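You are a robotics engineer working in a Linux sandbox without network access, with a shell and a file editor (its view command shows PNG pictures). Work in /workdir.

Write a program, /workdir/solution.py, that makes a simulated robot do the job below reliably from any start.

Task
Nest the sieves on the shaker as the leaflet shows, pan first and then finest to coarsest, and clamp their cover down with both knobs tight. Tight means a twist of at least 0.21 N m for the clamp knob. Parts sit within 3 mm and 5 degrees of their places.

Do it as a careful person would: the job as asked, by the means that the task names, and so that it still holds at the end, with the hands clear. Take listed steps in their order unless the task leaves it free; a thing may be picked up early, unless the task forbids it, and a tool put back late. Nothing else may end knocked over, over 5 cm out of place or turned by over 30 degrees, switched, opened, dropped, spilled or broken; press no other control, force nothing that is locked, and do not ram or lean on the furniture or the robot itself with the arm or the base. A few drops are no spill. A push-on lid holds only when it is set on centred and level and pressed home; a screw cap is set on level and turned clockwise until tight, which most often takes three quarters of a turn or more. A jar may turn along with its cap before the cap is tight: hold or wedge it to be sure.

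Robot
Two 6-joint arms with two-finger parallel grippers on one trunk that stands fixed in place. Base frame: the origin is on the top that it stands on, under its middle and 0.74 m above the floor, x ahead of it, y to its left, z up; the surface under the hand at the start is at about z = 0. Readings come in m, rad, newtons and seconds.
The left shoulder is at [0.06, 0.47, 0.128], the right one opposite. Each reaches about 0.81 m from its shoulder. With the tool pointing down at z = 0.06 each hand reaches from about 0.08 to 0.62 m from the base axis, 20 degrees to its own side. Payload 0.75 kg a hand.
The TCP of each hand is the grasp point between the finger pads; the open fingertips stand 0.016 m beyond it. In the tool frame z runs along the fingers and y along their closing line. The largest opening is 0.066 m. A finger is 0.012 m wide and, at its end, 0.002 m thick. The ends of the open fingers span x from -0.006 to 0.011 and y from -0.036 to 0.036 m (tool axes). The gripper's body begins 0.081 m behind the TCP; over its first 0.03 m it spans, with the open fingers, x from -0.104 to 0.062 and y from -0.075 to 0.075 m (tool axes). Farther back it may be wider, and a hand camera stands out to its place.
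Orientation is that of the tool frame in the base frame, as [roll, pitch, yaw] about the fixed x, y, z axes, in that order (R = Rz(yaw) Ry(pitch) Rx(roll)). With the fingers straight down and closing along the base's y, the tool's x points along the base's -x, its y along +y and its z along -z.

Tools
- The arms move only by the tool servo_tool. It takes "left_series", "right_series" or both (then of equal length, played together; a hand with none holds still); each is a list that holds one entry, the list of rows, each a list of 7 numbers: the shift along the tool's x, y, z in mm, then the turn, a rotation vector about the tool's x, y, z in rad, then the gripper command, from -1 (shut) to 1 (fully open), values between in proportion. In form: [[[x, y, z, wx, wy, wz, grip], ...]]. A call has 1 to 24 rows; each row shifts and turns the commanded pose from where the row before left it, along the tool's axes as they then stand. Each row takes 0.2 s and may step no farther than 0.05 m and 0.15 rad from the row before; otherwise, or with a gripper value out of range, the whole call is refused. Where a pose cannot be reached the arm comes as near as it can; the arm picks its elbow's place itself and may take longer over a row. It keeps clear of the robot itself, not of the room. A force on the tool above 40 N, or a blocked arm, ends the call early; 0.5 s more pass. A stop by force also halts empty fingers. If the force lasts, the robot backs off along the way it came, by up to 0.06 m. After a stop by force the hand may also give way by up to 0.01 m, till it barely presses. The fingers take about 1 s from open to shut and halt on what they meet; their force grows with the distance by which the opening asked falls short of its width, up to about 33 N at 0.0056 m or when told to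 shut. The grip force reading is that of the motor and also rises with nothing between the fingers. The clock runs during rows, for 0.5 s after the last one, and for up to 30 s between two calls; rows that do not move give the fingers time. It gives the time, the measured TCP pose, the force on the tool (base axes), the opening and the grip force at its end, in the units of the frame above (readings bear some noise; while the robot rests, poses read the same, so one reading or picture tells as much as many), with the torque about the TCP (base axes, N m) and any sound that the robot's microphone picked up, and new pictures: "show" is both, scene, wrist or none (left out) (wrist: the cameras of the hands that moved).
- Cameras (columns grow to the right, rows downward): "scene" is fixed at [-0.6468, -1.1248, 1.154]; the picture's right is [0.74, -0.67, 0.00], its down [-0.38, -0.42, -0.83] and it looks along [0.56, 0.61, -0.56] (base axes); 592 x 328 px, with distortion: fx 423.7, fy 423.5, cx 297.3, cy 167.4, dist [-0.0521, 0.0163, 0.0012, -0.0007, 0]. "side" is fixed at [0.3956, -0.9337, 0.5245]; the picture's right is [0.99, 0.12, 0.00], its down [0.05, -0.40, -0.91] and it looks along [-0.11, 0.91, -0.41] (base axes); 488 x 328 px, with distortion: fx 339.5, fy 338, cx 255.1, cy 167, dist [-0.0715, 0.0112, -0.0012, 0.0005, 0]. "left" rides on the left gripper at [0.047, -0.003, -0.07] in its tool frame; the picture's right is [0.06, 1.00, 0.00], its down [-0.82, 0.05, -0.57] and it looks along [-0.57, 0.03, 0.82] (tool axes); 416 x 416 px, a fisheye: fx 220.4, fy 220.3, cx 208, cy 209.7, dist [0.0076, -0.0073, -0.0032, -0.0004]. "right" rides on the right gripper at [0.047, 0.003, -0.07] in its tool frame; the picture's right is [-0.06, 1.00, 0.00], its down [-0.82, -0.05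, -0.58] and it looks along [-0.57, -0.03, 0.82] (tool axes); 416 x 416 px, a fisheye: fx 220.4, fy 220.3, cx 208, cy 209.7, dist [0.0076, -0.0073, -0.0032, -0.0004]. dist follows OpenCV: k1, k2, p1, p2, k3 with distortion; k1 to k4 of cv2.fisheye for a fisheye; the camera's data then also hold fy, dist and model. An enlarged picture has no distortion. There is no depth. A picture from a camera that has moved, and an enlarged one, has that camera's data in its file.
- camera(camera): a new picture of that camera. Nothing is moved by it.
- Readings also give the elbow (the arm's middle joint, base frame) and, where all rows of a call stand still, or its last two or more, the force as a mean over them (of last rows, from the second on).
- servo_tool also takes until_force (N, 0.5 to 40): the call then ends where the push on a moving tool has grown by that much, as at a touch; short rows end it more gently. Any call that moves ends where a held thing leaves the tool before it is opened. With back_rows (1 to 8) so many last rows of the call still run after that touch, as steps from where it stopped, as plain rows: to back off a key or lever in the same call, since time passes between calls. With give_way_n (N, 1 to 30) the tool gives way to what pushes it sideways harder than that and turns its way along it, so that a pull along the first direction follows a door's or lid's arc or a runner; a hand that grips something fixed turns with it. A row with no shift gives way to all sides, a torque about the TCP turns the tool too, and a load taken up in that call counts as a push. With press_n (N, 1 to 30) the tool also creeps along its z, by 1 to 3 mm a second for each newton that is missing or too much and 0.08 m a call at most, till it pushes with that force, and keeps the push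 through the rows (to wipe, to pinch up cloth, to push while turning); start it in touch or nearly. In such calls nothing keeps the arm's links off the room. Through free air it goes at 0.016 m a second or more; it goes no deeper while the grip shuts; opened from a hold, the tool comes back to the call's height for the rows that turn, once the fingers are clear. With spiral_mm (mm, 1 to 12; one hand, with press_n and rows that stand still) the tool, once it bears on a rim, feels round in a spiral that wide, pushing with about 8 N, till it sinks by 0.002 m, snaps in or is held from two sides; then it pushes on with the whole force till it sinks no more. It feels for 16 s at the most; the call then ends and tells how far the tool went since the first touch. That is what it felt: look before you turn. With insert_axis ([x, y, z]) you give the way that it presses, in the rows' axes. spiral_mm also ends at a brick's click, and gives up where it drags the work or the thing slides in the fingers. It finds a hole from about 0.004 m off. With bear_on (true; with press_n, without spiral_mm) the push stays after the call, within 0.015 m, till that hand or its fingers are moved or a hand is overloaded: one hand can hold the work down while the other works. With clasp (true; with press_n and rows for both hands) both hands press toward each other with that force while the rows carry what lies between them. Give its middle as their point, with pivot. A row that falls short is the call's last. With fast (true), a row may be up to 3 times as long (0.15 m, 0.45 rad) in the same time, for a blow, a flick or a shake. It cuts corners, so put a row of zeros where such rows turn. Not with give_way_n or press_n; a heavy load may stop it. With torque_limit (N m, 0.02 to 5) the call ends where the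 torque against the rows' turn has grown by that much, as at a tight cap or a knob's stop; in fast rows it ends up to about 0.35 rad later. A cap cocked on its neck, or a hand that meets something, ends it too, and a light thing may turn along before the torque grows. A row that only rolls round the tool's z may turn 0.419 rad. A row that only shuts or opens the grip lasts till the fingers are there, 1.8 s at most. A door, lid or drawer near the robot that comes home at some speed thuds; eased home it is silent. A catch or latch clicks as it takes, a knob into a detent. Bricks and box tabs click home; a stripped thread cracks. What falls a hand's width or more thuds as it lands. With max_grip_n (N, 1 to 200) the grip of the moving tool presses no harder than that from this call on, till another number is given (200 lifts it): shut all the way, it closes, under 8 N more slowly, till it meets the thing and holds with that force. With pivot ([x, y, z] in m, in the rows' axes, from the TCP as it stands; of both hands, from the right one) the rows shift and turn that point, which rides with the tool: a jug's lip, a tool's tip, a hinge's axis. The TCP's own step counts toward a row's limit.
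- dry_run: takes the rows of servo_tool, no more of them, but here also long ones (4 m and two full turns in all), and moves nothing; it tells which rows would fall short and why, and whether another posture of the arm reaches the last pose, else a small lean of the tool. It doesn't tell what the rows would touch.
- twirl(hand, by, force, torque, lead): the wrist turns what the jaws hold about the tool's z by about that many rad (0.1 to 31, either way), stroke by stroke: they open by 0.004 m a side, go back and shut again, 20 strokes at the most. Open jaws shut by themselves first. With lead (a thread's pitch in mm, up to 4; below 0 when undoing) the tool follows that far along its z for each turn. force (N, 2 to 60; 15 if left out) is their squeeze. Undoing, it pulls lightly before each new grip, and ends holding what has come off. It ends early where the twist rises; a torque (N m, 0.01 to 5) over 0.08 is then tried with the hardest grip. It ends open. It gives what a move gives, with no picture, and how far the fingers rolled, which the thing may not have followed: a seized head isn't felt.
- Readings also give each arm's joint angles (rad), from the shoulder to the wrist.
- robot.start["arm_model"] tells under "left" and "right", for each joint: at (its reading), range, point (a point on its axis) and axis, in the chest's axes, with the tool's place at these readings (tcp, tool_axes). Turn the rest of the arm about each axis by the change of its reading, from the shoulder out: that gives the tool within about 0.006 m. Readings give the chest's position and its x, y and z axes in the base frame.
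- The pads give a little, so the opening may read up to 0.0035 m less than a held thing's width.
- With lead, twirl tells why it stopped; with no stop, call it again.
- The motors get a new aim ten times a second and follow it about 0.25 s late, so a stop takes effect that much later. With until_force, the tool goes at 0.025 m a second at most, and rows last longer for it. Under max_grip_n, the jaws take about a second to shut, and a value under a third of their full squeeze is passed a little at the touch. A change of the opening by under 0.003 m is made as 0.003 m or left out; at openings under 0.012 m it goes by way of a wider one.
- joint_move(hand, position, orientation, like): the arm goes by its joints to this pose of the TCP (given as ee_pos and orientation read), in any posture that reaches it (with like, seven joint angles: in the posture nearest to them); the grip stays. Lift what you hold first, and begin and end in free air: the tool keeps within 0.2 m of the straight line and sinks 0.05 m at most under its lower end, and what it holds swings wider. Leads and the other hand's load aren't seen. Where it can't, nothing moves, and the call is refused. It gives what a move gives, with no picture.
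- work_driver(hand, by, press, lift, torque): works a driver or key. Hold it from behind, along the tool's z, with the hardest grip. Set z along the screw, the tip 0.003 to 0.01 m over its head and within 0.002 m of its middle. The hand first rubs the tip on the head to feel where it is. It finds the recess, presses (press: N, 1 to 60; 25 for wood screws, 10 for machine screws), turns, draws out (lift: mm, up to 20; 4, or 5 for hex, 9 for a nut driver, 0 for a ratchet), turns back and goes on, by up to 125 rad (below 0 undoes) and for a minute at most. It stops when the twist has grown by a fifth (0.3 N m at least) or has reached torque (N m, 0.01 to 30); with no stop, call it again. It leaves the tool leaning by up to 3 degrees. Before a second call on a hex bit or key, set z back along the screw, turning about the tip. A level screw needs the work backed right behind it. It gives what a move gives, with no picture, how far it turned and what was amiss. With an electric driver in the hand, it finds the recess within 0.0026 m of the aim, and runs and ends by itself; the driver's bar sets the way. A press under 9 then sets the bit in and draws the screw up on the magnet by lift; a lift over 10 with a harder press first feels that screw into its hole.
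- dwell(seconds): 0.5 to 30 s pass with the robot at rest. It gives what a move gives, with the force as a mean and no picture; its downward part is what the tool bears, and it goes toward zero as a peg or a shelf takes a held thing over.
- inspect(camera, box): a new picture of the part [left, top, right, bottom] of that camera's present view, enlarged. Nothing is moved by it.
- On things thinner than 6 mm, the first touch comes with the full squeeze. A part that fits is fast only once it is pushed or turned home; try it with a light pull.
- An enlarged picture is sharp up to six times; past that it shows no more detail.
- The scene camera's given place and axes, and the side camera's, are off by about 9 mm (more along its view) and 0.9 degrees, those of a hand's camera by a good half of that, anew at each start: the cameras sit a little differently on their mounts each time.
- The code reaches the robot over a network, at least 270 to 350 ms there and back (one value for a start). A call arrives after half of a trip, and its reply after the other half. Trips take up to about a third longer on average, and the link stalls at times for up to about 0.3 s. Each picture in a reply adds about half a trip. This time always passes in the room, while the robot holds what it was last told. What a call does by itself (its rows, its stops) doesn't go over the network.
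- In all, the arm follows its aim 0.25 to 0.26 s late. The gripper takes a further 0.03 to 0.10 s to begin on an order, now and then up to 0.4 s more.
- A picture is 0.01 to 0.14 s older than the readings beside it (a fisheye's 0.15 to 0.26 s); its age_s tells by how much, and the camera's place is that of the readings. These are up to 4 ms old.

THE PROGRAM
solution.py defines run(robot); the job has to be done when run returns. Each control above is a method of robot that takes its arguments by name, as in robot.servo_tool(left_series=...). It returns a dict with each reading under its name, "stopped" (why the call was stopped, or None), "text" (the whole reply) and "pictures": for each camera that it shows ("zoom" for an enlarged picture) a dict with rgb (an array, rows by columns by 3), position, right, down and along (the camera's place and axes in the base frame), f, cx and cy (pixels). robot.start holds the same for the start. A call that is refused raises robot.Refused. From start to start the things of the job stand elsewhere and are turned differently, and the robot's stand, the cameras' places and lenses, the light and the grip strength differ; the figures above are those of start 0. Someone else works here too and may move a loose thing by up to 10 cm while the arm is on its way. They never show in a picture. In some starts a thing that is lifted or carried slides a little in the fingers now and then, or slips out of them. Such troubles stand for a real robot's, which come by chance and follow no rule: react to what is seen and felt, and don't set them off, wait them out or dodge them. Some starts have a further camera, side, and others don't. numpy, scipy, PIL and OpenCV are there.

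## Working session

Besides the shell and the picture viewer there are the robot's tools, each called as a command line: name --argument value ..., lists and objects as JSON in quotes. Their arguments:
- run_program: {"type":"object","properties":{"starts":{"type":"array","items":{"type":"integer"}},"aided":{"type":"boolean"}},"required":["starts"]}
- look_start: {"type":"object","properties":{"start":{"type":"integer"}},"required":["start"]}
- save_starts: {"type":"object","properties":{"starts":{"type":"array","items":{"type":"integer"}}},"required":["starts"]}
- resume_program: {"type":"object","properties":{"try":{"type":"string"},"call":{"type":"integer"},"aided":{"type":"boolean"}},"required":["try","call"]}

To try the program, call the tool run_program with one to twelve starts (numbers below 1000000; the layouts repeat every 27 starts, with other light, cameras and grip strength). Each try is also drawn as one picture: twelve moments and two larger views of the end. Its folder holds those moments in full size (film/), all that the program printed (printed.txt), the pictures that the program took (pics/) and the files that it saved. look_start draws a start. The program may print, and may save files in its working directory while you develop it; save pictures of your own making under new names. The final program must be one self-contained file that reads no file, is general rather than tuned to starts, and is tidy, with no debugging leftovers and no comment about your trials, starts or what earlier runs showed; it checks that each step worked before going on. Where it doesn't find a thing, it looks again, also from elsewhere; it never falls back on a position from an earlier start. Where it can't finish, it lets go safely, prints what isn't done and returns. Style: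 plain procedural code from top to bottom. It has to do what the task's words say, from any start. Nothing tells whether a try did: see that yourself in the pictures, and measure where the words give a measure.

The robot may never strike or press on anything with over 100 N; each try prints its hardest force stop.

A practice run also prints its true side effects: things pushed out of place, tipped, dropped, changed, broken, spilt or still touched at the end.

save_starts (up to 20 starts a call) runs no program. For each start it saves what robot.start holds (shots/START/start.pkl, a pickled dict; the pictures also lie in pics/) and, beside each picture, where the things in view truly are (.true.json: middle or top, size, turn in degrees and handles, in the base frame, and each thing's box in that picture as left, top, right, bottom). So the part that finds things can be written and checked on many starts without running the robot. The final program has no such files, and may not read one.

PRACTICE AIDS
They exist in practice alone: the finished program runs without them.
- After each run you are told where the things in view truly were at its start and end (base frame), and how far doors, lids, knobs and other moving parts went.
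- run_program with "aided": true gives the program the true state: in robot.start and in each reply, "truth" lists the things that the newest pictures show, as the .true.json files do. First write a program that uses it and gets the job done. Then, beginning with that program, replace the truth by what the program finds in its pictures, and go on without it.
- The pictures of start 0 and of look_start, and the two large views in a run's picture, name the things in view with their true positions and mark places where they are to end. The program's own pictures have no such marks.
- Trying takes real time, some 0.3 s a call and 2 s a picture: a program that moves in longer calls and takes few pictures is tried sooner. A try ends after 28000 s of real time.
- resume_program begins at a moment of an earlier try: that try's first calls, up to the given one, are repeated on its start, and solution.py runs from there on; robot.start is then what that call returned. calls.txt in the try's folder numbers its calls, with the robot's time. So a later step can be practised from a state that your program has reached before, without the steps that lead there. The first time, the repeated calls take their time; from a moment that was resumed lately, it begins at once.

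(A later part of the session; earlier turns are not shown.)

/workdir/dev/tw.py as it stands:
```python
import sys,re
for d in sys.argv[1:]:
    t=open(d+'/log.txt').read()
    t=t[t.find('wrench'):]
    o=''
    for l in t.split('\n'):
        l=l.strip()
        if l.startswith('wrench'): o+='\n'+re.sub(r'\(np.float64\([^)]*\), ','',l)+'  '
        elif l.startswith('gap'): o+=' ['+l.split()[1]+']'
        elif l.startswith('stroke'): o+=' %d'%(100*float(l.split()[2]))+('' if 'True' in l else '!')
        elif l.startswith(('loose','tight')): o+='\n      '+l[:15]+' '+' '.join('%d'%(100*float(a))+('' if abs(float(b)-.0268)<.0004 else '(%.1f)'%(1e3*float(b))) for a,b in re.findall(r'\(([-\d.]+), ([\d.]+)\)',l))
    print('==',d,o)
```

```bash
cd /workdir && python dev/tw.py runs/054_start{73,74,75,79,81,83,84,85,93} | sed -E 's/call [0-9]+ .*(\[[-0-9.]+\])/\1/' | cut -c1-170; for s in 79 84; do echo == $s; grep -E "placed|centred|below" runs/054_start$s/log.txt | cut -c1-130; done
```

```text
== runs/054_start73 
wrench knob 1 'right') [40. 95.  5.] [1.11]
wrench knob 2 'left') [  35.   25. -110.] [0.32]
      loose idle 0.17 8 10 11 5 9 8 7 -2 -2 -2 3 5 7 6 9 3 9 10
      loose idle 0.17 14 11 13 11 10 14 13 5 5 6 11 13 16 20 17 23 21 21
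      tight idle 0.17 28 28 28 36 31 31 30 30 22 28 34 38 76(27.8) [-0.91]
wrench knob 1 'right') [40. 95.  5.] [0.36]
      tight idle 0.14 53(28.9) 34(28.6) 14(27.8) 39 66(27.3) [0.05]
wrench knob 2 'left') [  35.   25. -110.] [-0.71]
      tight idle 0.17 70(28.1) [-0.97]
== runs/054_start74 
wrench knob 1 'right') [40. 95.  5.] [1.07]
wrench knob 2 'left') [  35.   25. -110.] [0.38]
      loose idle 0.16 14 11 14 12 9 8 4 1 0 -1 0 4 4 7 7 5 11 8
      loose idle 0.16 11 13 11 12 7 11 15 9 4 3 9 12 14 16 15 17 17 21
      tight idle 0.16 28 33 27 28 30 32 28 27 22 25 32 33 36 74 [-0.69]
wrench knob 1 'right') [40. 95.  5.] [0.12]
      tight idle 0.13 28 67 [0.39]
wrench knob 2 'left') [  35.   25. -110.] [-0.61]
      tight idle 0.15 25 86 [-0.61]
== runs/054_start75 
wrench knob 1 'right') [40. 95.  5.] [0.94]
wrench knob 2 'left') [  35.   25. -110.] [0.10]
      loose idle 0.13 1 1 5 3 3 -1 1 0 1 -2 -2 -2 -1 1 1 -1 4 1
      loose idle 0.13 6 7 4 4 4 4 5 6 3 1 3 7 4 5 9 5 15 13
      tight idle 0.13 9 12 10 17 13 13 12 9 19 14 20 11 9 50 [-0.96]
wrench knob 1 'right') [40. 95.  5.] [0.07]
      loose idle 0.16 25 26 20 21 20 16 20 21 28 28 27 34
      tight idle 0.16 37 36 82(27.3) [0.08]
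wrench knob 2 'left') [  35.   25. -110.] [-0.87]
      tight idle 0.13 18 47 [-0.95]
== runs/054_start79 
wrench knob 1 'right') [40. 95.  5.] [0.99]
wrench knob 2 'left') [  35.   25. -110.] [0.09]
      loose idle 0.15 12 9 5 6 5 5 -1 -1 -1 -3 3 3 1 5 9 8 12 7
      loose idle 0.15 14 14 15 13 10 10 10 4 8 4 11 11 6 11 13 14 13 19
      tight idle 0.15 22 22 20 19 19 20 20 22 13 15 73(27.4) [-0.87]
wrench knob 1 'right') [40. 95.  5.] [0.06]
      tight idle 0.15 27 21 21 17 17 12 13 17 14 26 68 [-0.52]
wrench knob 2 'left') [  35.   25. -110.] [-0.87]
      tight idle 0.14 50(28.9) 36(28.9) 25(28.1) 33 87 [-0.97]
== runs/054_start81 
wrench knob 1 'right') [45. 95.  5.] [0.82]
wrench knob 2 'left') [  35.   25. -110.] [0.09]
      loose idle 0.14 12 10 11 8 7 8 5 9 7 7 7 13 18 21 24 27 26 32
      tight idle 0.14 32 30 32 35 34 38 34 53 [-0.60]
wrench knob 1 'right') [45. 95.  5.] [0.28]
      tight idle 0.13 20(27.7) 57 [0.19]
wrench knob 2 'left') [  35.   25. -110.] [-0.66]
      tight idle 0.14 5(27.7) 55 [-0.47]
== runs/054_start83 
wrench knob 1 'right') [40. 95.  5.] [1.16]
wrench knob 2 'left') [  35.   25. -110.] [0.49]
      loose idle 0.14 5 6 6 4 4 0 0 3 -4 -5 -3 2 3 6 2 7 6 9
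      loose idle 0.14 6 7 4 8 4 6 4 5 4 8 3 -1 4 10 11 5 12 8
      loose idle 0.14 12 7 10 10 8 12 10 3 6 4 9 12 11 32 32 37 36 37
      tight idle 0.14 41 44 46 43 48 46 60 [-0.94]
wrench knob 1 'right') [40. 95.  5.] [0.45]
      loose idle 0.15 24 28 24 28 28 27 24 28 31 28 34 36
      loose idle 0.15 38 37 37 38 40 41 39 39 42 37(27.4) 42(27.5) 6
      tight idle 0.15 1(27.7) 8 22 44 [-0.32]
wrench knob 2 'left') [  35.   25. -110.] [-1.02]
      tight idle 0.14 32(28.7) 22(28.2) 8 76 [-0.88]
== runs/054_start84 
wrench knob 1 'left') [ 45. 355. 265.] [1.19]
wrench knob 2 'left') [  30.   30. -105.] [0.40]
      loose idle 0.16 12 13 12 13 13 11 10 4 -4 -1 1 6 11 2 10 13 16 17
      loose idle 0.16 9 10 12 12 9 6 6 1 0 0 4 8 14 12 16 20 21 22
      tight idle 0.16 27 25 28 28 27 26 25 25 24 26 30 28 32 41 46 71 [-0.62]
wrench knob 1 'left') [ 45. 355. 265.] [0.38]
      tight idle 0.17 32 37 28 28 21 20 25 30 37 37 80 [0.00]
wrench knob 2 'left') [  30.   30. -105.] [-0.95]
      tight idle 0.17 15(27.5) 20 26 65 [-0.63]
== runs/054_start85 
wrench knob 1 'left') [ 45. 355. 265.] [1.24]
wrench knob 2 'left') [  30.   30. -105.] [0.07]
      loose idle 0.14 7 9 6 7 5 7 4 5 0 0 -2 7 4 7 4 2 9 3
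      loose idle 0.14 10 12 11 10 4 11 5 5 4 4 5 9 7 10 8 13 15 15
      loose idle 0.14 23 23 22 21 22 23 25 13 16 23 28 20 28 28 31 37 36 43
      tight idle 0.14 76 [-1.39]
wrench knob 1 'left') [ 45. 355. 265.] [0.01]
      tight idle 0.15 39(28.9) 44(28.9) 24(28.5) 0(27.7) 48 [-0.08]
wrench knob 2 'left') [  30.   30. -105.] [-0.86]
      tight idle 0.14 82(27.4) [-0.94]
== runs/054_start93 
wrench knob 1 'right') [ 35. 100.  10.] [1.06]
wrench knob 2 'left') [  30.   20. -115.] [0.41]
      loose idle 0.13 6 8 7 15 11 11 9 8 -1 1 10 11 7 14 17 19 21 23
      tight idle 0.13 28 26 31 28 30 31 30 30 33 26 35 36 37 72(27.6) [-0.64]
wrench knob 1 'right') [ 35. 100.  10.] [0.36]
      tight idle 0.15 25(27.6) 25(27.6) 25(27.6) 23(27.6) 24(27.6) 25(27.4) 24(27.4) 31(27.4) 34(27.4) 28(27.6) 62(27.6) [0.28]
wrench knob 2 'left') [  30.   20. -115.] [-0.59]
      tight idle 0.14 28 71(27.4) [-0.81]
== 79
   below [-0.4 -0.4 -0.2] 0.6 74 mouth [-0.4 -0.4 -0.2] inward [0.2 0.2 0. ]
   centred [0.2 0.7 0.7]
   placed pan [0.  0.1 0.8] lean 0.2 0.79 109
   below [ 0.6 -0.3  1.3] 0.81 39 mouth [ 0.7 -0.2  1.3] inward [-0.3  0.  -0. ]
   centred [-0.6 -0.4  0.8]
   placed blue [ 0.6 -1.   1.7] lean 0.2 0.73 167
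   below [-0.5  0.6 -0.2] 0.7 68 mouth [ 0.1 -0.4 -0.2] inward [-0.3  0.7  0. ]
   centred [-0.   0.9  1.7]
   placed green [0.6 0.8 0.8] lean 0.1 0.8 171
   below [ 0.7 -0.7  0.3] 0.55 25 mouth [1.2 0.  0.3] inward [-0.9 -0.4 -0. ]
   centred [-1.4 -0.1  2.6]
   placed yellow [-1.   0.2  1.9] lean 0.3 0.84 160
   below [-0.3  0.5  0.9] 0.76 77 mouth [-1.3  0.7  0.9] inward [ 1.1 -0.4 -0. ]
   centred [1.2 0.1 0.4]
   placed orange [0.2 0.9 0.7] lean 0.2 0.77 168
   below [ 0.9 -0.6  1.9] 0.72 56 mouth [1.1 0.2 1.9] inward [-0.6 -0.5 -0. ]
   centred [-0.5 -0.1  2.2]
   placed red [ 0.4 -0.1  1.4] lean 0.2 0.78 148
   below [-4.9  0.4 -1.8] 0.58 36 mouth [-4.5  0.3 -1.8] inward [ 1.5 -0.1  0. ]
   centred [ 1.9 -0.1  2.8]
   placed cover [-2.8  0.   0.9] lean 0.3 0.77 86
   placed bar [-0.6 -1.6  0.2] lean 1.2 0.71 130
   placed knob 1 [ 1.1  1.6 -1.8] lean 4.4 0.67 30
   placed knob 2 [ 1.3 -4.1 -2.3] lean 6.4 0.6 30
== 84
   below [-0.6 -0.3 -0.1] 0.56 74 mouth [-0.6 -0.3 -0.1] inward [0.3 0.1 0. ]
   centred [ 0.3 -0.3  0.8]
   placed pan [-0.  -0.5  0.4] lean 0.2 0.77 108
   below [0.4 0.4 1.2] 0.79 31 mouth [ 0.4 -0.1  1.2] inward [-0.2  0.3 -0. ]
   centred [-0.3 -0.4  1.1]
   placed blue [ 1.1 -0.9  1.1] lean 0.4 0.7 161
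   below [-0.5 -0.7  1. ] 0.71 57 mouth [ 0.7 -1.6  1. ] inward [-0.9  1.2 -0. ]
   centred [-1.1  1.6  1.6]
   placed green [-0.4 -0.6  1.5] lean 0.0 0.76 164
   below [ 0.1 -0.5  1.2] 0.75 46 mouth [-0.2 -1.1  1.2] inward [ 0.3  0.8 -0. ]
   centred [0.9 1.1 2.7]
   placed yellow [ 0.6 -0.8  1.6] lean 0.2 0.82 150
   below [-0.1  0.2  0.5] 0.77 77 mouth [ 0.6 -0.6  0.5] inward [-0.6  0.7 -0. ]
   centred [0.8 0.4 0.6]
   placed orange [ 0.9 -0.4  0.4] lean 0.2 0.72 167
   below [ 0.7 -0.6  0.5] 0.67 43 mouth [ 1.5 -1.   0.5] inward [-1.2  0.7 -0. ]
   centred [-1.1  1.1  1.8]
   placed red [ 0.5 -0.4  1.8] lean 0.3 0.79 141
   below [-4.1 -1.  -2. ] 0.36 5 mouth [-3.6 -1.4 -2. ] inward [1.3 0.8 0. ]
   centred [0.5 1.4 2.7]
   placed cover [-2.8 -0.5  1. ] lean 0.1 0.77 84
   below [-3.9 -0.7 -1.7] 0.65 14 mouth [-3.4 -1.1 -1.7] inward [1.3 0.7 0. ]
   centred [1.4 0.7 2.1]
   placed cover [-2.3 -0.6  0.8] lean 0.2 0.81 86
   placed bar [-1.2  0.3 -0.3] lean 3.5 0.85 158
   placed knob 1 [ 2.1  2.4 -2.4] lean 4.5 0.66 30
   placed knob 2 [ 0.9 -0.4  0.1] lean 1.2 0.73 59
```

```bash
cd /workdir && ls && wc -l src/*.py && cat src/h_job.py
```

```text
__pycache__
b.sh
dev
final.py
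l.sh
pics
runs
shots
solution.py
src
src_v1
src_v10
src_v2
src_v3
src_v4
src_v5
src_v6
src_v7
src_v8
src_v9
start0
v
   97 src/a_kin.py
   86 src/b_pic.py
  136 src/c_find.py
  283 src/d_fit.py
  187 src/e_room.py
  346 src/f_move.py
  325 src/g_carry.py
  431 src/h_job.py
 1891 total
# ---------------------------------------------------------------- the nest

NEST = ("pan",) + SIEVES + ("cover",)
# The height of each part's bottom above the table when it is in place.
LEVEL = dict(zip(NEST, 0.0655 + 0.022 * np.arange(7) + [0, 0, 0, 0, 0, 0, 0.004]), bar=0.2105)
THREAD_START, KNOB_DOWN, PITCH = 0.23, 0.2225, 0.00125
# Twists in N m: one safely over what is asked, and one that a knob gives only at its stop.
FIRM, AT_STOP = 0.28, 0.42
# Fingers that close below this width are sliding off the knob's head.
OFF_MIDDLE = 0.026
# How far from its place a part may be seen: aside, in height and in lean.
LEEWAY = {"pan": (0.0028, 0.005, 0.045), "sieve": (0.0028, 0.005, 0.045), "cover": (0.0028, 0.005, 0.045),
          "bar": (0.006, 0.006, 0.13), "knob": (0.008, 0.006, 0.25)}


def place_of(cell, name):
    """The pose at which a part is to be let go."""
    shaker = cell.things["shaker"]
    if name in KNOBS:
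        return shaker["p"] + shaker["R"] @ [0, (2 * KNOBS.index(name) - 1) * ROD_APART, THREAD_START], shaker["R"]
    return shaker["p"] + LEVEL[name] * UP, shaker["R"] @ rz(np.pi / 2)


def sits(cell, name):
    """Whether a part was seen in its place. If so, it is noted as level there."""
    thing, (p, R) = cell.things[name], place_of(cell, name)
    off = thing["p"] - p
    if off[2] < -0.012 or (np.array([np.linalg.norm(off[:2]), off[2], lean(thing)]) > LEEWAY[kind_of(name)]).any():
        return False
    thing.update(p=p + off * [name in NEST, name in NEST, name in KNOBS and off[2] < -0.004], R=R)
    return True


def let_go(cell, hand):
    """Let go of a part on the shaker and look at it. Tells whether it sits right."""
    name = cell.arm[hand].load["name"]
    release(cell, hand)
    set_opening(cell, hand, OPEN)
    view = snapshot(cell, hand)
    seen = refit([view], cell.errors, cell.things[name], UNSURE)
    log("   placed", name, ((seen["p"] - place_of(cell, name)[0]) * 1e3).round(1), "lean %.1f" % np.degrees(lean(seen)), round(seen["match"], 2), seen["count"])
    keep(cell, [view], [seen])
    if seen["match"] < SEEN:
        forget(cell, name)
        return False
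    cell.things[name] = seen
    return sits(cell, name)


def seat_in_nest(cell, hand, goal):
    """Lower a part into the one below, aimed by what the same picture shows of both, and centre it on the shaker."""
    name = cell.arm[hand].load["name"]
    below = cell.things[(("shaker",) + NEST)[NEST.index(name)]]
    middle, R = carry(cell, hand, goal, 0.028)
    for attempt in range(5):
        view = hidden_by(measure_load(cell, hand), cell.errors, load_pose(cell, hand))
        seen = refit([view], cell.errors, below, np.diag([0.002, 0.002, 0.0015, 1e-4, 1e-4, 1e-4]), 6)
        shift = (seen["p"] - below["p"]) * (seen["match"] > 0.35)
        mouth = np.append((below["p"] + shift)[:2], middle[2] + shift[2])
        inward = (middle + shift / 2 - mouth) * [1, 1, 0]
        inward /= max(1, np.linalg.norm(inward) / 0.0015)
        stray = cell.random.normal(size=3) * [0.0006, 0.0006, 0] * min(attempt, 2)
        log("   below", (shift * 1e3).round(1), round(seen["match"], 2), seen["count"], "mouth", ((mouth - middle) * 1e3).round(1), "inward", (inward * 1e3).round(1))
        lower_to(cell, hand, mouth + inward / 3 + stray + 0.0125 * UP, R, 0.005, 0.0009)
        log("   above", ((load_pose(cell, hand)["p"] - mouth) * 1e3).round(1))
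        lower_to(cell, hand, mouth + inward + 0.002 * UP, R, 0.003)
        measure_load(cell, hand)
        log("   down", ((load_pose(cell, hand)["p"] - mouth) * 1e3).round(1), "lean %.1f" % np.degrees(lean(load_pose(cell, hand))), cell.arm[hand].force)
        if load_pose(cell, hand)["p"][2] < mouth[2] + 0.0075:
            lower_to(cell, hand, mouth + inward + 0.0015 * UP, R, 0.003, 0.0008, height=0.0013)
        log("   centred", ((load_pose(cell, hand)["p"] - mouth) * 1e3).round(1))
        if load_pose(cell, hand)["p"][2] < mouth[2] + (0.003 if name == "cover" else 0.004):
            return let_go(cell, hand)
        rise(cell, hand, 0.022)
    raise Trouble(f"the {name} does not go into the nest")


# ---------------------------------------------------------------- the clamp

def rub(cell, hand, radius):
    """Rub the load round in a level spiral, twisting it a little, so that a hole that bears on its rod can find it."""
    arm, share = cell.arm[hand], np.linspace(0, 1, 25)[1:-1]
    a, swell = 6 * np.pi * share + cell.random.uniform(0, 7), radius * np.minimum(0.3 + share, 6 - 6 * share).clip(0, 1)
    (p, R), middle = tool(cell, hand), load_pose(cell, hand)["p"]
    turns, shifts = rz(4 * swell * np.sin(1.7 * a)), rz(a)[..., 0] * swell[:, None]
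    changes = posture(cell, hand, middle + shifts + turns @ (p - middle), turns @ R) - joints(cell, hand)
    leads = friction(arm.q)[1] * (np.sign(np.diff(changes, axis=0, prepend=0)) - arm.side) * [0.6, 0, 0, 0.6, 0.6, 0.6]
    send(cell, hand, [*(arm.aim + changes + leads), arm.aim])


def depths(cell, hand):
    """How far the load's highest and lowest hole have gone down over the rods."""
    load = load_pose(cell, hand)
    if load["name"] in NEST or np.linalg.norm((load["p"] - place_of(cell, load["name"])[0])[:2]) > 0.009:
        return 0, 0
    slant = (load["name"] == "bar") * ROD_APART * abs(load["R"][2, 0])
    log("   rods: off", ((load["p"] - place_of(cell, load["name"])[0])[:2] * 1e3).round(1), "depth %.1f slant %.1f" % ((ROD_TOP - load["p"][2]) * 1e3, slant * 1e3), truth_of(cell))
    return ROD_TOP - load["p"][2] - slant, ROD_TOP - load["p"][2] + slant


def thread_on(cell, hand, aim, R):
    """Thread the load over the rods and down to this point. If no hole finds its rod, lift it again.

    It is not pushed down till all holes are on, since the bar would wedge on one rod alone."""
    top = np.append(aim[:2], ROD_TOP)
    lower_to(cell, hand, top + 0.003 * UP, R, 0.003, 0.0009, lean=0.018)
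    log("   above", ((load_pose(cell, hand)["p"] - top) * 1e3).round(1))
    lower_to(cell, hand, top - 0.0115 * UP, R, 0.003)
    for radius in (0.004, 0.004, 0.005, None):
        measure_load(cell, hand)
        least, most = depths(cell, hand)
        if least > 0.003:
            lower_to(cell, hand, np.append(load_pose(cell, hand)["p"][:2], aim[2] - 0.001), R, 0.003)
            log("   down", ((load_pose(cell, hand)["p"] - aim) * 1e3).round(1))
            return True
        if not radius or most > 0.018:
            break
        rub(cell, hand, radius)
    if most < 0.004:
        lower_to(cell, hand, np.append(load_pose(cell, hand)["p"][:2], ROD_TOP + 0.011), R, 0.003)
    return most >= 0.004


def seat_bar(cell, hand, goal):
    """Thread the bar over both rods and down onto the cover."""
    p, R = carry(cell, hand, goal, hover("bar", goal[0]))
    for _ in range(3):
        measure_load(cell, hand)
        if thread_on(cell, hand, p, R):
            return let_go(cell, hand)
    raise Trouble("the bar does not go over the rods")


def bar_shift(cell, view, point):
    """By how much a view shows a point that is fixed to the bar off its known place."""
    bar = cell.things["bar"]
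    seen = refit([view], cell.errors, bar, np.diag([0.002, 0.002, 0.002, 0.01, 0.01, 0.005]), 6)
    shift = seen["p"] + seen["R"] @ bar["R"].T @ (point - bar["p"]) - point
    log("   bar", (shift * 1e3).round(1), round(seen["match"], 2), seen["count"])
    keep(cell, [view], [seen])
    return shift * (seen["match"] > 0.35)


def seat_knob(cell, hand, goal):
    """Slide a knob over its rod, down to where the thread begins."""
    p, R = carry(cell, hand, goal, hover("knob", goal[0]))
    lower_to(cell, hand, np.append(p[:2], ROD_TOP + 0.012), R, 0.005)
    for trust in (0.5, 0, 1, 0.5):
        view = hidden_by(measure_load(cell, hand), cell.errors, load_pose(cell, hand))
        if thread_on(cell, hand, p + trust * bar_shift(cell, view, p), R):
            return let_go(cell, hand)
    raise Trouble("the knob does not go over its rod")


def wrench(cell, name):
    """How to turn a knob on its rod: the hand, its tilt, and the headings at which a stroke begins and ends."""
    yaws, best = np.radians(np.arange(0, 360, 5)), (0,)
    for hand in HANDS:
        for tilt in TILTS[TILTS > 0.3]:
            R = leaning(yaws, tilt + 0 * yaws)
            point = np.append(cell.things[name]["p"][:2], LEVEL["bar"] + 0.012) + GRIPS["knob"][0][0]
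            merits = ease(cell, hand, name, point - R @ PAD, R, 0.012) * (1 - 0.8 * abs(tilt - 0.55))
            for steps in (9, 18, 27):
                worst = np.min([np.roll(merits, k) for k in range(steps + 1)], 0)
                merit = worst.max() * steps ** 0.8
                if merit > best[0]:
                    best = merit, hand, tilt, yaws[worst.argmax()], yaws[worst.argmax()] - yaws[steps]
    if best[0] <= 0:
        raise Trouble("the knob is out of reach")
    log("wrench", name, best[:2], np.degrees(best[2:]), "call", cell.robot.n)
    return SimpleNamespace(name=name, **dict(zip(("hand", "tilt", "start", "end"), best[1:])))


def arc(cell, way, a, b, sink=0.0):
    """The true joint angles that swing the hand round its knob from one heading to another."""
    R = leaning(np.linspace(a, b, 30), np.full(30, way.tilt))
    point = cell.things[way.name]["p"] + GRIPS["knob"][0][0] - np.linspace(0, sink, 30)[:, None] * UP
    return posture(cell, way.hand, point - R @ PAD, R)


def measure_gap(cell, way):
    """Measure where the knob between the open fingers is. Gives how far it has yet to go down to the level bar.

    The first look, with the knob at the start of its thread, tells by how much the height reads wrong."""
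    view, knob = snapshot(cell, way.hand), cell.things[way.name]
    views = [unmasked(view), unmasked(close_up(cell, view, knob["p"] + 0.012 * UP, 0.026))]
    seen = refit(views, cell.errors, knob, np.diag([0.002, 0.002, 0.003, 0.004, 0.004, 1e-4]))
    keep(cell, views[1:], [seen])
    if seen["match"] < SEEN:
        forget(cell, way.name)
        raise Trouble("the knob is not seen on its rod")
    knob["p"] = seen["p"]
    knob.setdefault("misread", np.clip(seen["p"][2] - THREAD_START, -0.0012, 0.0008))
    log("   gap %.2f" % ((seen["p"][2] - knob["misread"] - KNOB_DOWN) * 1e3), ((seen["p"] - cell.things["shaker"]["p"]) * 1e3).round(1), round(seen["match"], 2))
    return seen["p"][2] - knob["misread"] - KNOB_DOWN


def reach_knob(cell, way):
    """Put the open fingers round a knob, ready for a stroke."""
    hand, arm = way.hand, cell.arm[way.hand]
    p, R = forward(root_of(cell, hand), arc(cell, way, way.start, way.start)[0])
    arm.opening = OPEN
    travel(cell, hand, posture(cell, hand, p + 0.022 * UP, R))
    line(cell, hand, p, R, 0.006)


def swing_back(cell, way, yaw):
    """Open the fingers and swing them back to the start of a stroke."""
    cell.arm[way.hand].opening = GRIPS["knob"][1]
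    follow(cell, way.hand, [arc(cell, way, yaw, way.start)], 0.036)


def twist(cell, way):
    """The torque about the knob's axis against tightening, as the hand reads it."""
    arm = cell.arm[way.hand]
    return (arm.torque + np.cross(tool(cell, way.hand)[0] - cell.things[way.name]["p"], arm.force))[2]


def present_yaw(cell, way):
    return way.start + wrap(heading(tool(cell, way.hand)[1][:, 2]) - way.start + 1) - 1


def run_down(cell, way, leave):
    """Spin a knob down till this gap is left under it, or it bears on the bar."""
    hand, arm, stroke = way.hand, cell.arm[way.hand], way.start - way.end
    drop, gap, stops = PITCH * stroke / (2 * np.pi), measure_gap(cell, way), 0
    for _ in range(12):
        count = min(int((gap - leave) / drop + 0.5), int(0.003 / drop))
        if count <= 0:
            return
        swing_back(cell, way, way.start)
        for _ in range(count):
            arm.opening = 0
            free = follow(cell, hand, [arc(cell, way, way.start, way.end, 0.002)], 0.036, strict=False, torque_limit=0.3)
            log("      stroke", free, "%.2f" % twist(cell, way), arm.width, truth_of(cell))
            if not free:
                set_opening(cell, hand, GRIPS["knob"][1])
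            swing_back(cell, way, present_yaw(cell, way))
            if not free:
                break
            cell.things[way.name]["p"] = cell.things[way.name]["p"] - drop * UP
        gap, stops = measure_gap(cell, way), 0 if free else stops + 1
        if not free and gap < 0.001 * stops:
            return
    raise Trouble("the knob does not run down its thread")


def tighten(cell, way):
    """Turn a knob in small steps till the twist leaps at its stop, pries the fingers open, or has long been firm.

    A first stroke with open fingers shows how much of the twist is the arm's own friction."""
    arm, yaws = cell.arm[way.hand], np.arange(way.start, way.end - 0.01, -np.radians(7.5))

    def stroke():
        for a, b in zip(yaws, yaws[1:]):
            width = arm.width
            follow(cell, way.hand, [arc(cell, way, a, b)], 0.02)
            yield twist(cell, way), arm.width > width + 0.0003

    swing_back(cell, way, way.start)
    idle, firm, before = np.mean([reading for reading, _ in stroke()]), 0, AT_STOP
    for _ in range(200 // len(yaws)):
        swing_back(cell, way, present_yaw(cell, way))
        arm.opening, seen = 0, []
        for reading, pried in stroke():
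            torque = reading - idle
            firm += torque > FIRM
            seen.append((round(float(torque), 2), arm.width))
            if (torque > AT_STOP and (pried or torque > before + 0.12)) or firm > 48:
                log("   tight", "idle %.2f" % idle, seen, truth_of(cell))
                set_opening(cell, way.hand, GRIPS["knob"][1])
                return
            if arm.width < OFF_MIDDLE:
                break
            before = torque
        log("   loose", "idle %.2f" % idle, seen, truth_of(cell))
    raise Trouble("the knob does not get tight")


def knobs_on(cell):
    """Whether both knobs are on their rods; one that is not known to be is looked for and put back."""
    lost = [name for name in KNOBS if name not in cell.things or not sits(cell, name)]
    return all(put(cell, name, seat_knob) for name in lost)


def screw(cell, name, leave):
    """Screw a knob down till this gap is left under it; with no gap, till it is tight."""
    if not knobs_on(cell):
        return False
    way = wrench(cell, name)
    reach_knob(cell, way)
    run_down(cell, way, max(leave, 0.0003))
    if not leave:
        tighten(cell, way)
        swing_back(cell, way, present_yaw(cell, way))
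        if measure_gap(cell, way) > 0.002:
            raise Trouble("the knob has stuck above the bar")
    rise(cell, way.hand, 0.025)
    cell.arm[way.hand].opening = OPEN
    return True


# ---------------------------------------------------------------- the job

def find_things(cell):
    stand_clear(cell)
    study_shaker(cell, survey(cell))
    find_all(cell)
    if cell.things[KNOBS[0]]["p"][1] > cell.things[KNOBS[1]]["p"][1]:
        cell.things.update({a: dict(cell.things[b], name=a) for a, b in (KNOBS, KNOBS[::-1])})
    return True


def fetch_clamp(cell):
    """Move the bar or a knob into the open now if it would be hard to get at with the nest in place."""
    find_all(cell)
    later = SimpleNamespace(**dict(vars(cell), things={"shaker": cell.things["shaker"]}))
    for name in ("red", "bar"):
        later.things[name] = dict(zip(("p", "R"), place_of(cell, name)))
    for name in KNOBS + ("bar",):
        there = pose(cell.things[name])
        if access(later, name, there).max() < 0.004 and access(cell, name, there).max() > 0:
            move_aside(cell, name, cell.things["shaker"]["p"])
    return True


def put(cell, name, seat):
    """Take a part toward its place; seat does the last of it. Tells whether the part then sits right."""
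    find_all(cell)
    goal = place_of(cell, name)
    if np.linalg.norm(cell.things[name]["p"] - goal[0]) < 0.03:
        cell.things[name] = look_round(cell, name, cell.things[name]) or cell.things[name]
        if sits(cell, name):
            return True
    culprit = in_the_way(cell, name)
    if culprit:
        log("in the way", culprit)
        move_aside(cell, culprit, cell.things[name]["p"])
    hand, hold, stop = plan(cell, name, goal)
    pick(cell, hand, name, hold)
    if stop:
        set_down(cell, hand, stop)
        return False
    return seat(cell, hand, goal)


# One knob waits a little above the bar while the other is tightened. Any higher, the tipped bar makes the nest
# creep aside; any lower, it is loaded so hard that the fingers cannot turn it to its stop.
STEPS = ([("find the parts", find_things, ()), ("get the clamp within reach", fetch_clamp, ())]
         + [(f"nest the {name}", put, (name, seat_in_nest)) for name in NEST]
         + [("lay the bar", put, ("bar", seat_bar))] + [(f"put on {name}", put, (name, seat_knob)) for name in KNOBS]
         + [("run down knob 1", screw, ("knob 1", 0.0011)), ("tighten knob 2", screw, ("knob 2", 0)),
            ("tighten knob 1", screw, ("knob 1", 0)), ("try knob 2 again", screw, ("knob 2", 0))])


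def recover(cell):
    """Get the hand that is out empty and clear of the things round it."""
    for hand, arm in cell.arm.items():
        if arm.parked:
            continue
        note(cell, cell.robot.dwell(seconds=1.0))
        name = arm.load and arm.load["name"]
        if arm.load and arm.width < EMPTY:
            cell.things[name], arm.load = load_pose(cell, hand), None
            forget(cell, name)
        if not arm.load:
            set_opening(cell, hand, max(arm.opening, min(arm.width + 0.02, OPEN)))
            rise(cell, hand, 0.04)
            arm.opening = OPEN
        elif depths(cell, hand)[1] > 0.004:
            release(cell, hand)
        else:
            rise(cell, hand, 0.03)
            unload(cell, hand)
            forget(cell, name)


def insist(cell, tries, step, *arguments):
    """Try a step till it tells that it is done; after trouble, get clear first. Gives what is still amiss, if any."""
    amiss, troubled = "it did not come right", False
    for _ in range(tries):
        try:
            if troubled:
                recover(cell)
                troubled = False
            if step(cell, *arguments):
                return None
        except (Trouble, cell.robot.Refused) as trouble:
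            log("TROUBLE", trouble, "call", cell.robot.n)
            amiss, troubled = str(trouble), True
    return amiss


def empty_hands(cell):
    if any(arm.load or arm.opening < OPEN for arm in cell.arm.values()):
        recover(cell)
    return True


def stand_clear(cell):
    for hand in HANDS:
        if cell.arm[hand].load:
            let_down(cell, hand)
        park(cell, hand)
    return True


def new_cell(robot):
    """All that is known about the robot and the things round it."""
    cell = SimpleNamespace(robot=robot, things={}, missing={}, tint={}, random=np.random.default_rng(0),
                           caution=0.0, errors={hand: np.zeros(ERRORS) for hand in HANDS},
                           mount={hand: camera_mount(robot.start, hand) for hand in HANDS},
                           arm={hand: SimpleNamespace(opening=OPEN, sent=OPEN, load=None, lost=True, parked=True)
                                for hand in HANDS})
    note(cell, robot.start)
    return cell


def work(cell, first=0):
    for k, (title, step, arguments) in list(enumerate(STEPS))[first:]:
        amiss = insist(cell, 8, step, *arguments)
        if amiss:
            print(f"Not done: {', '.join(entry[0] for entry in STEPS[k:])} ({amiss}).")
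            break
        save(cell, k)
    else:
        print("The nest is clamped and both knobs are tight.")
    insist(cell, 4, empty_hands)
    amiss = insist(cell, 5, stand_clear)
    if amiss:
        print(f"Not done: take the hands clear ({amiss}).")
```

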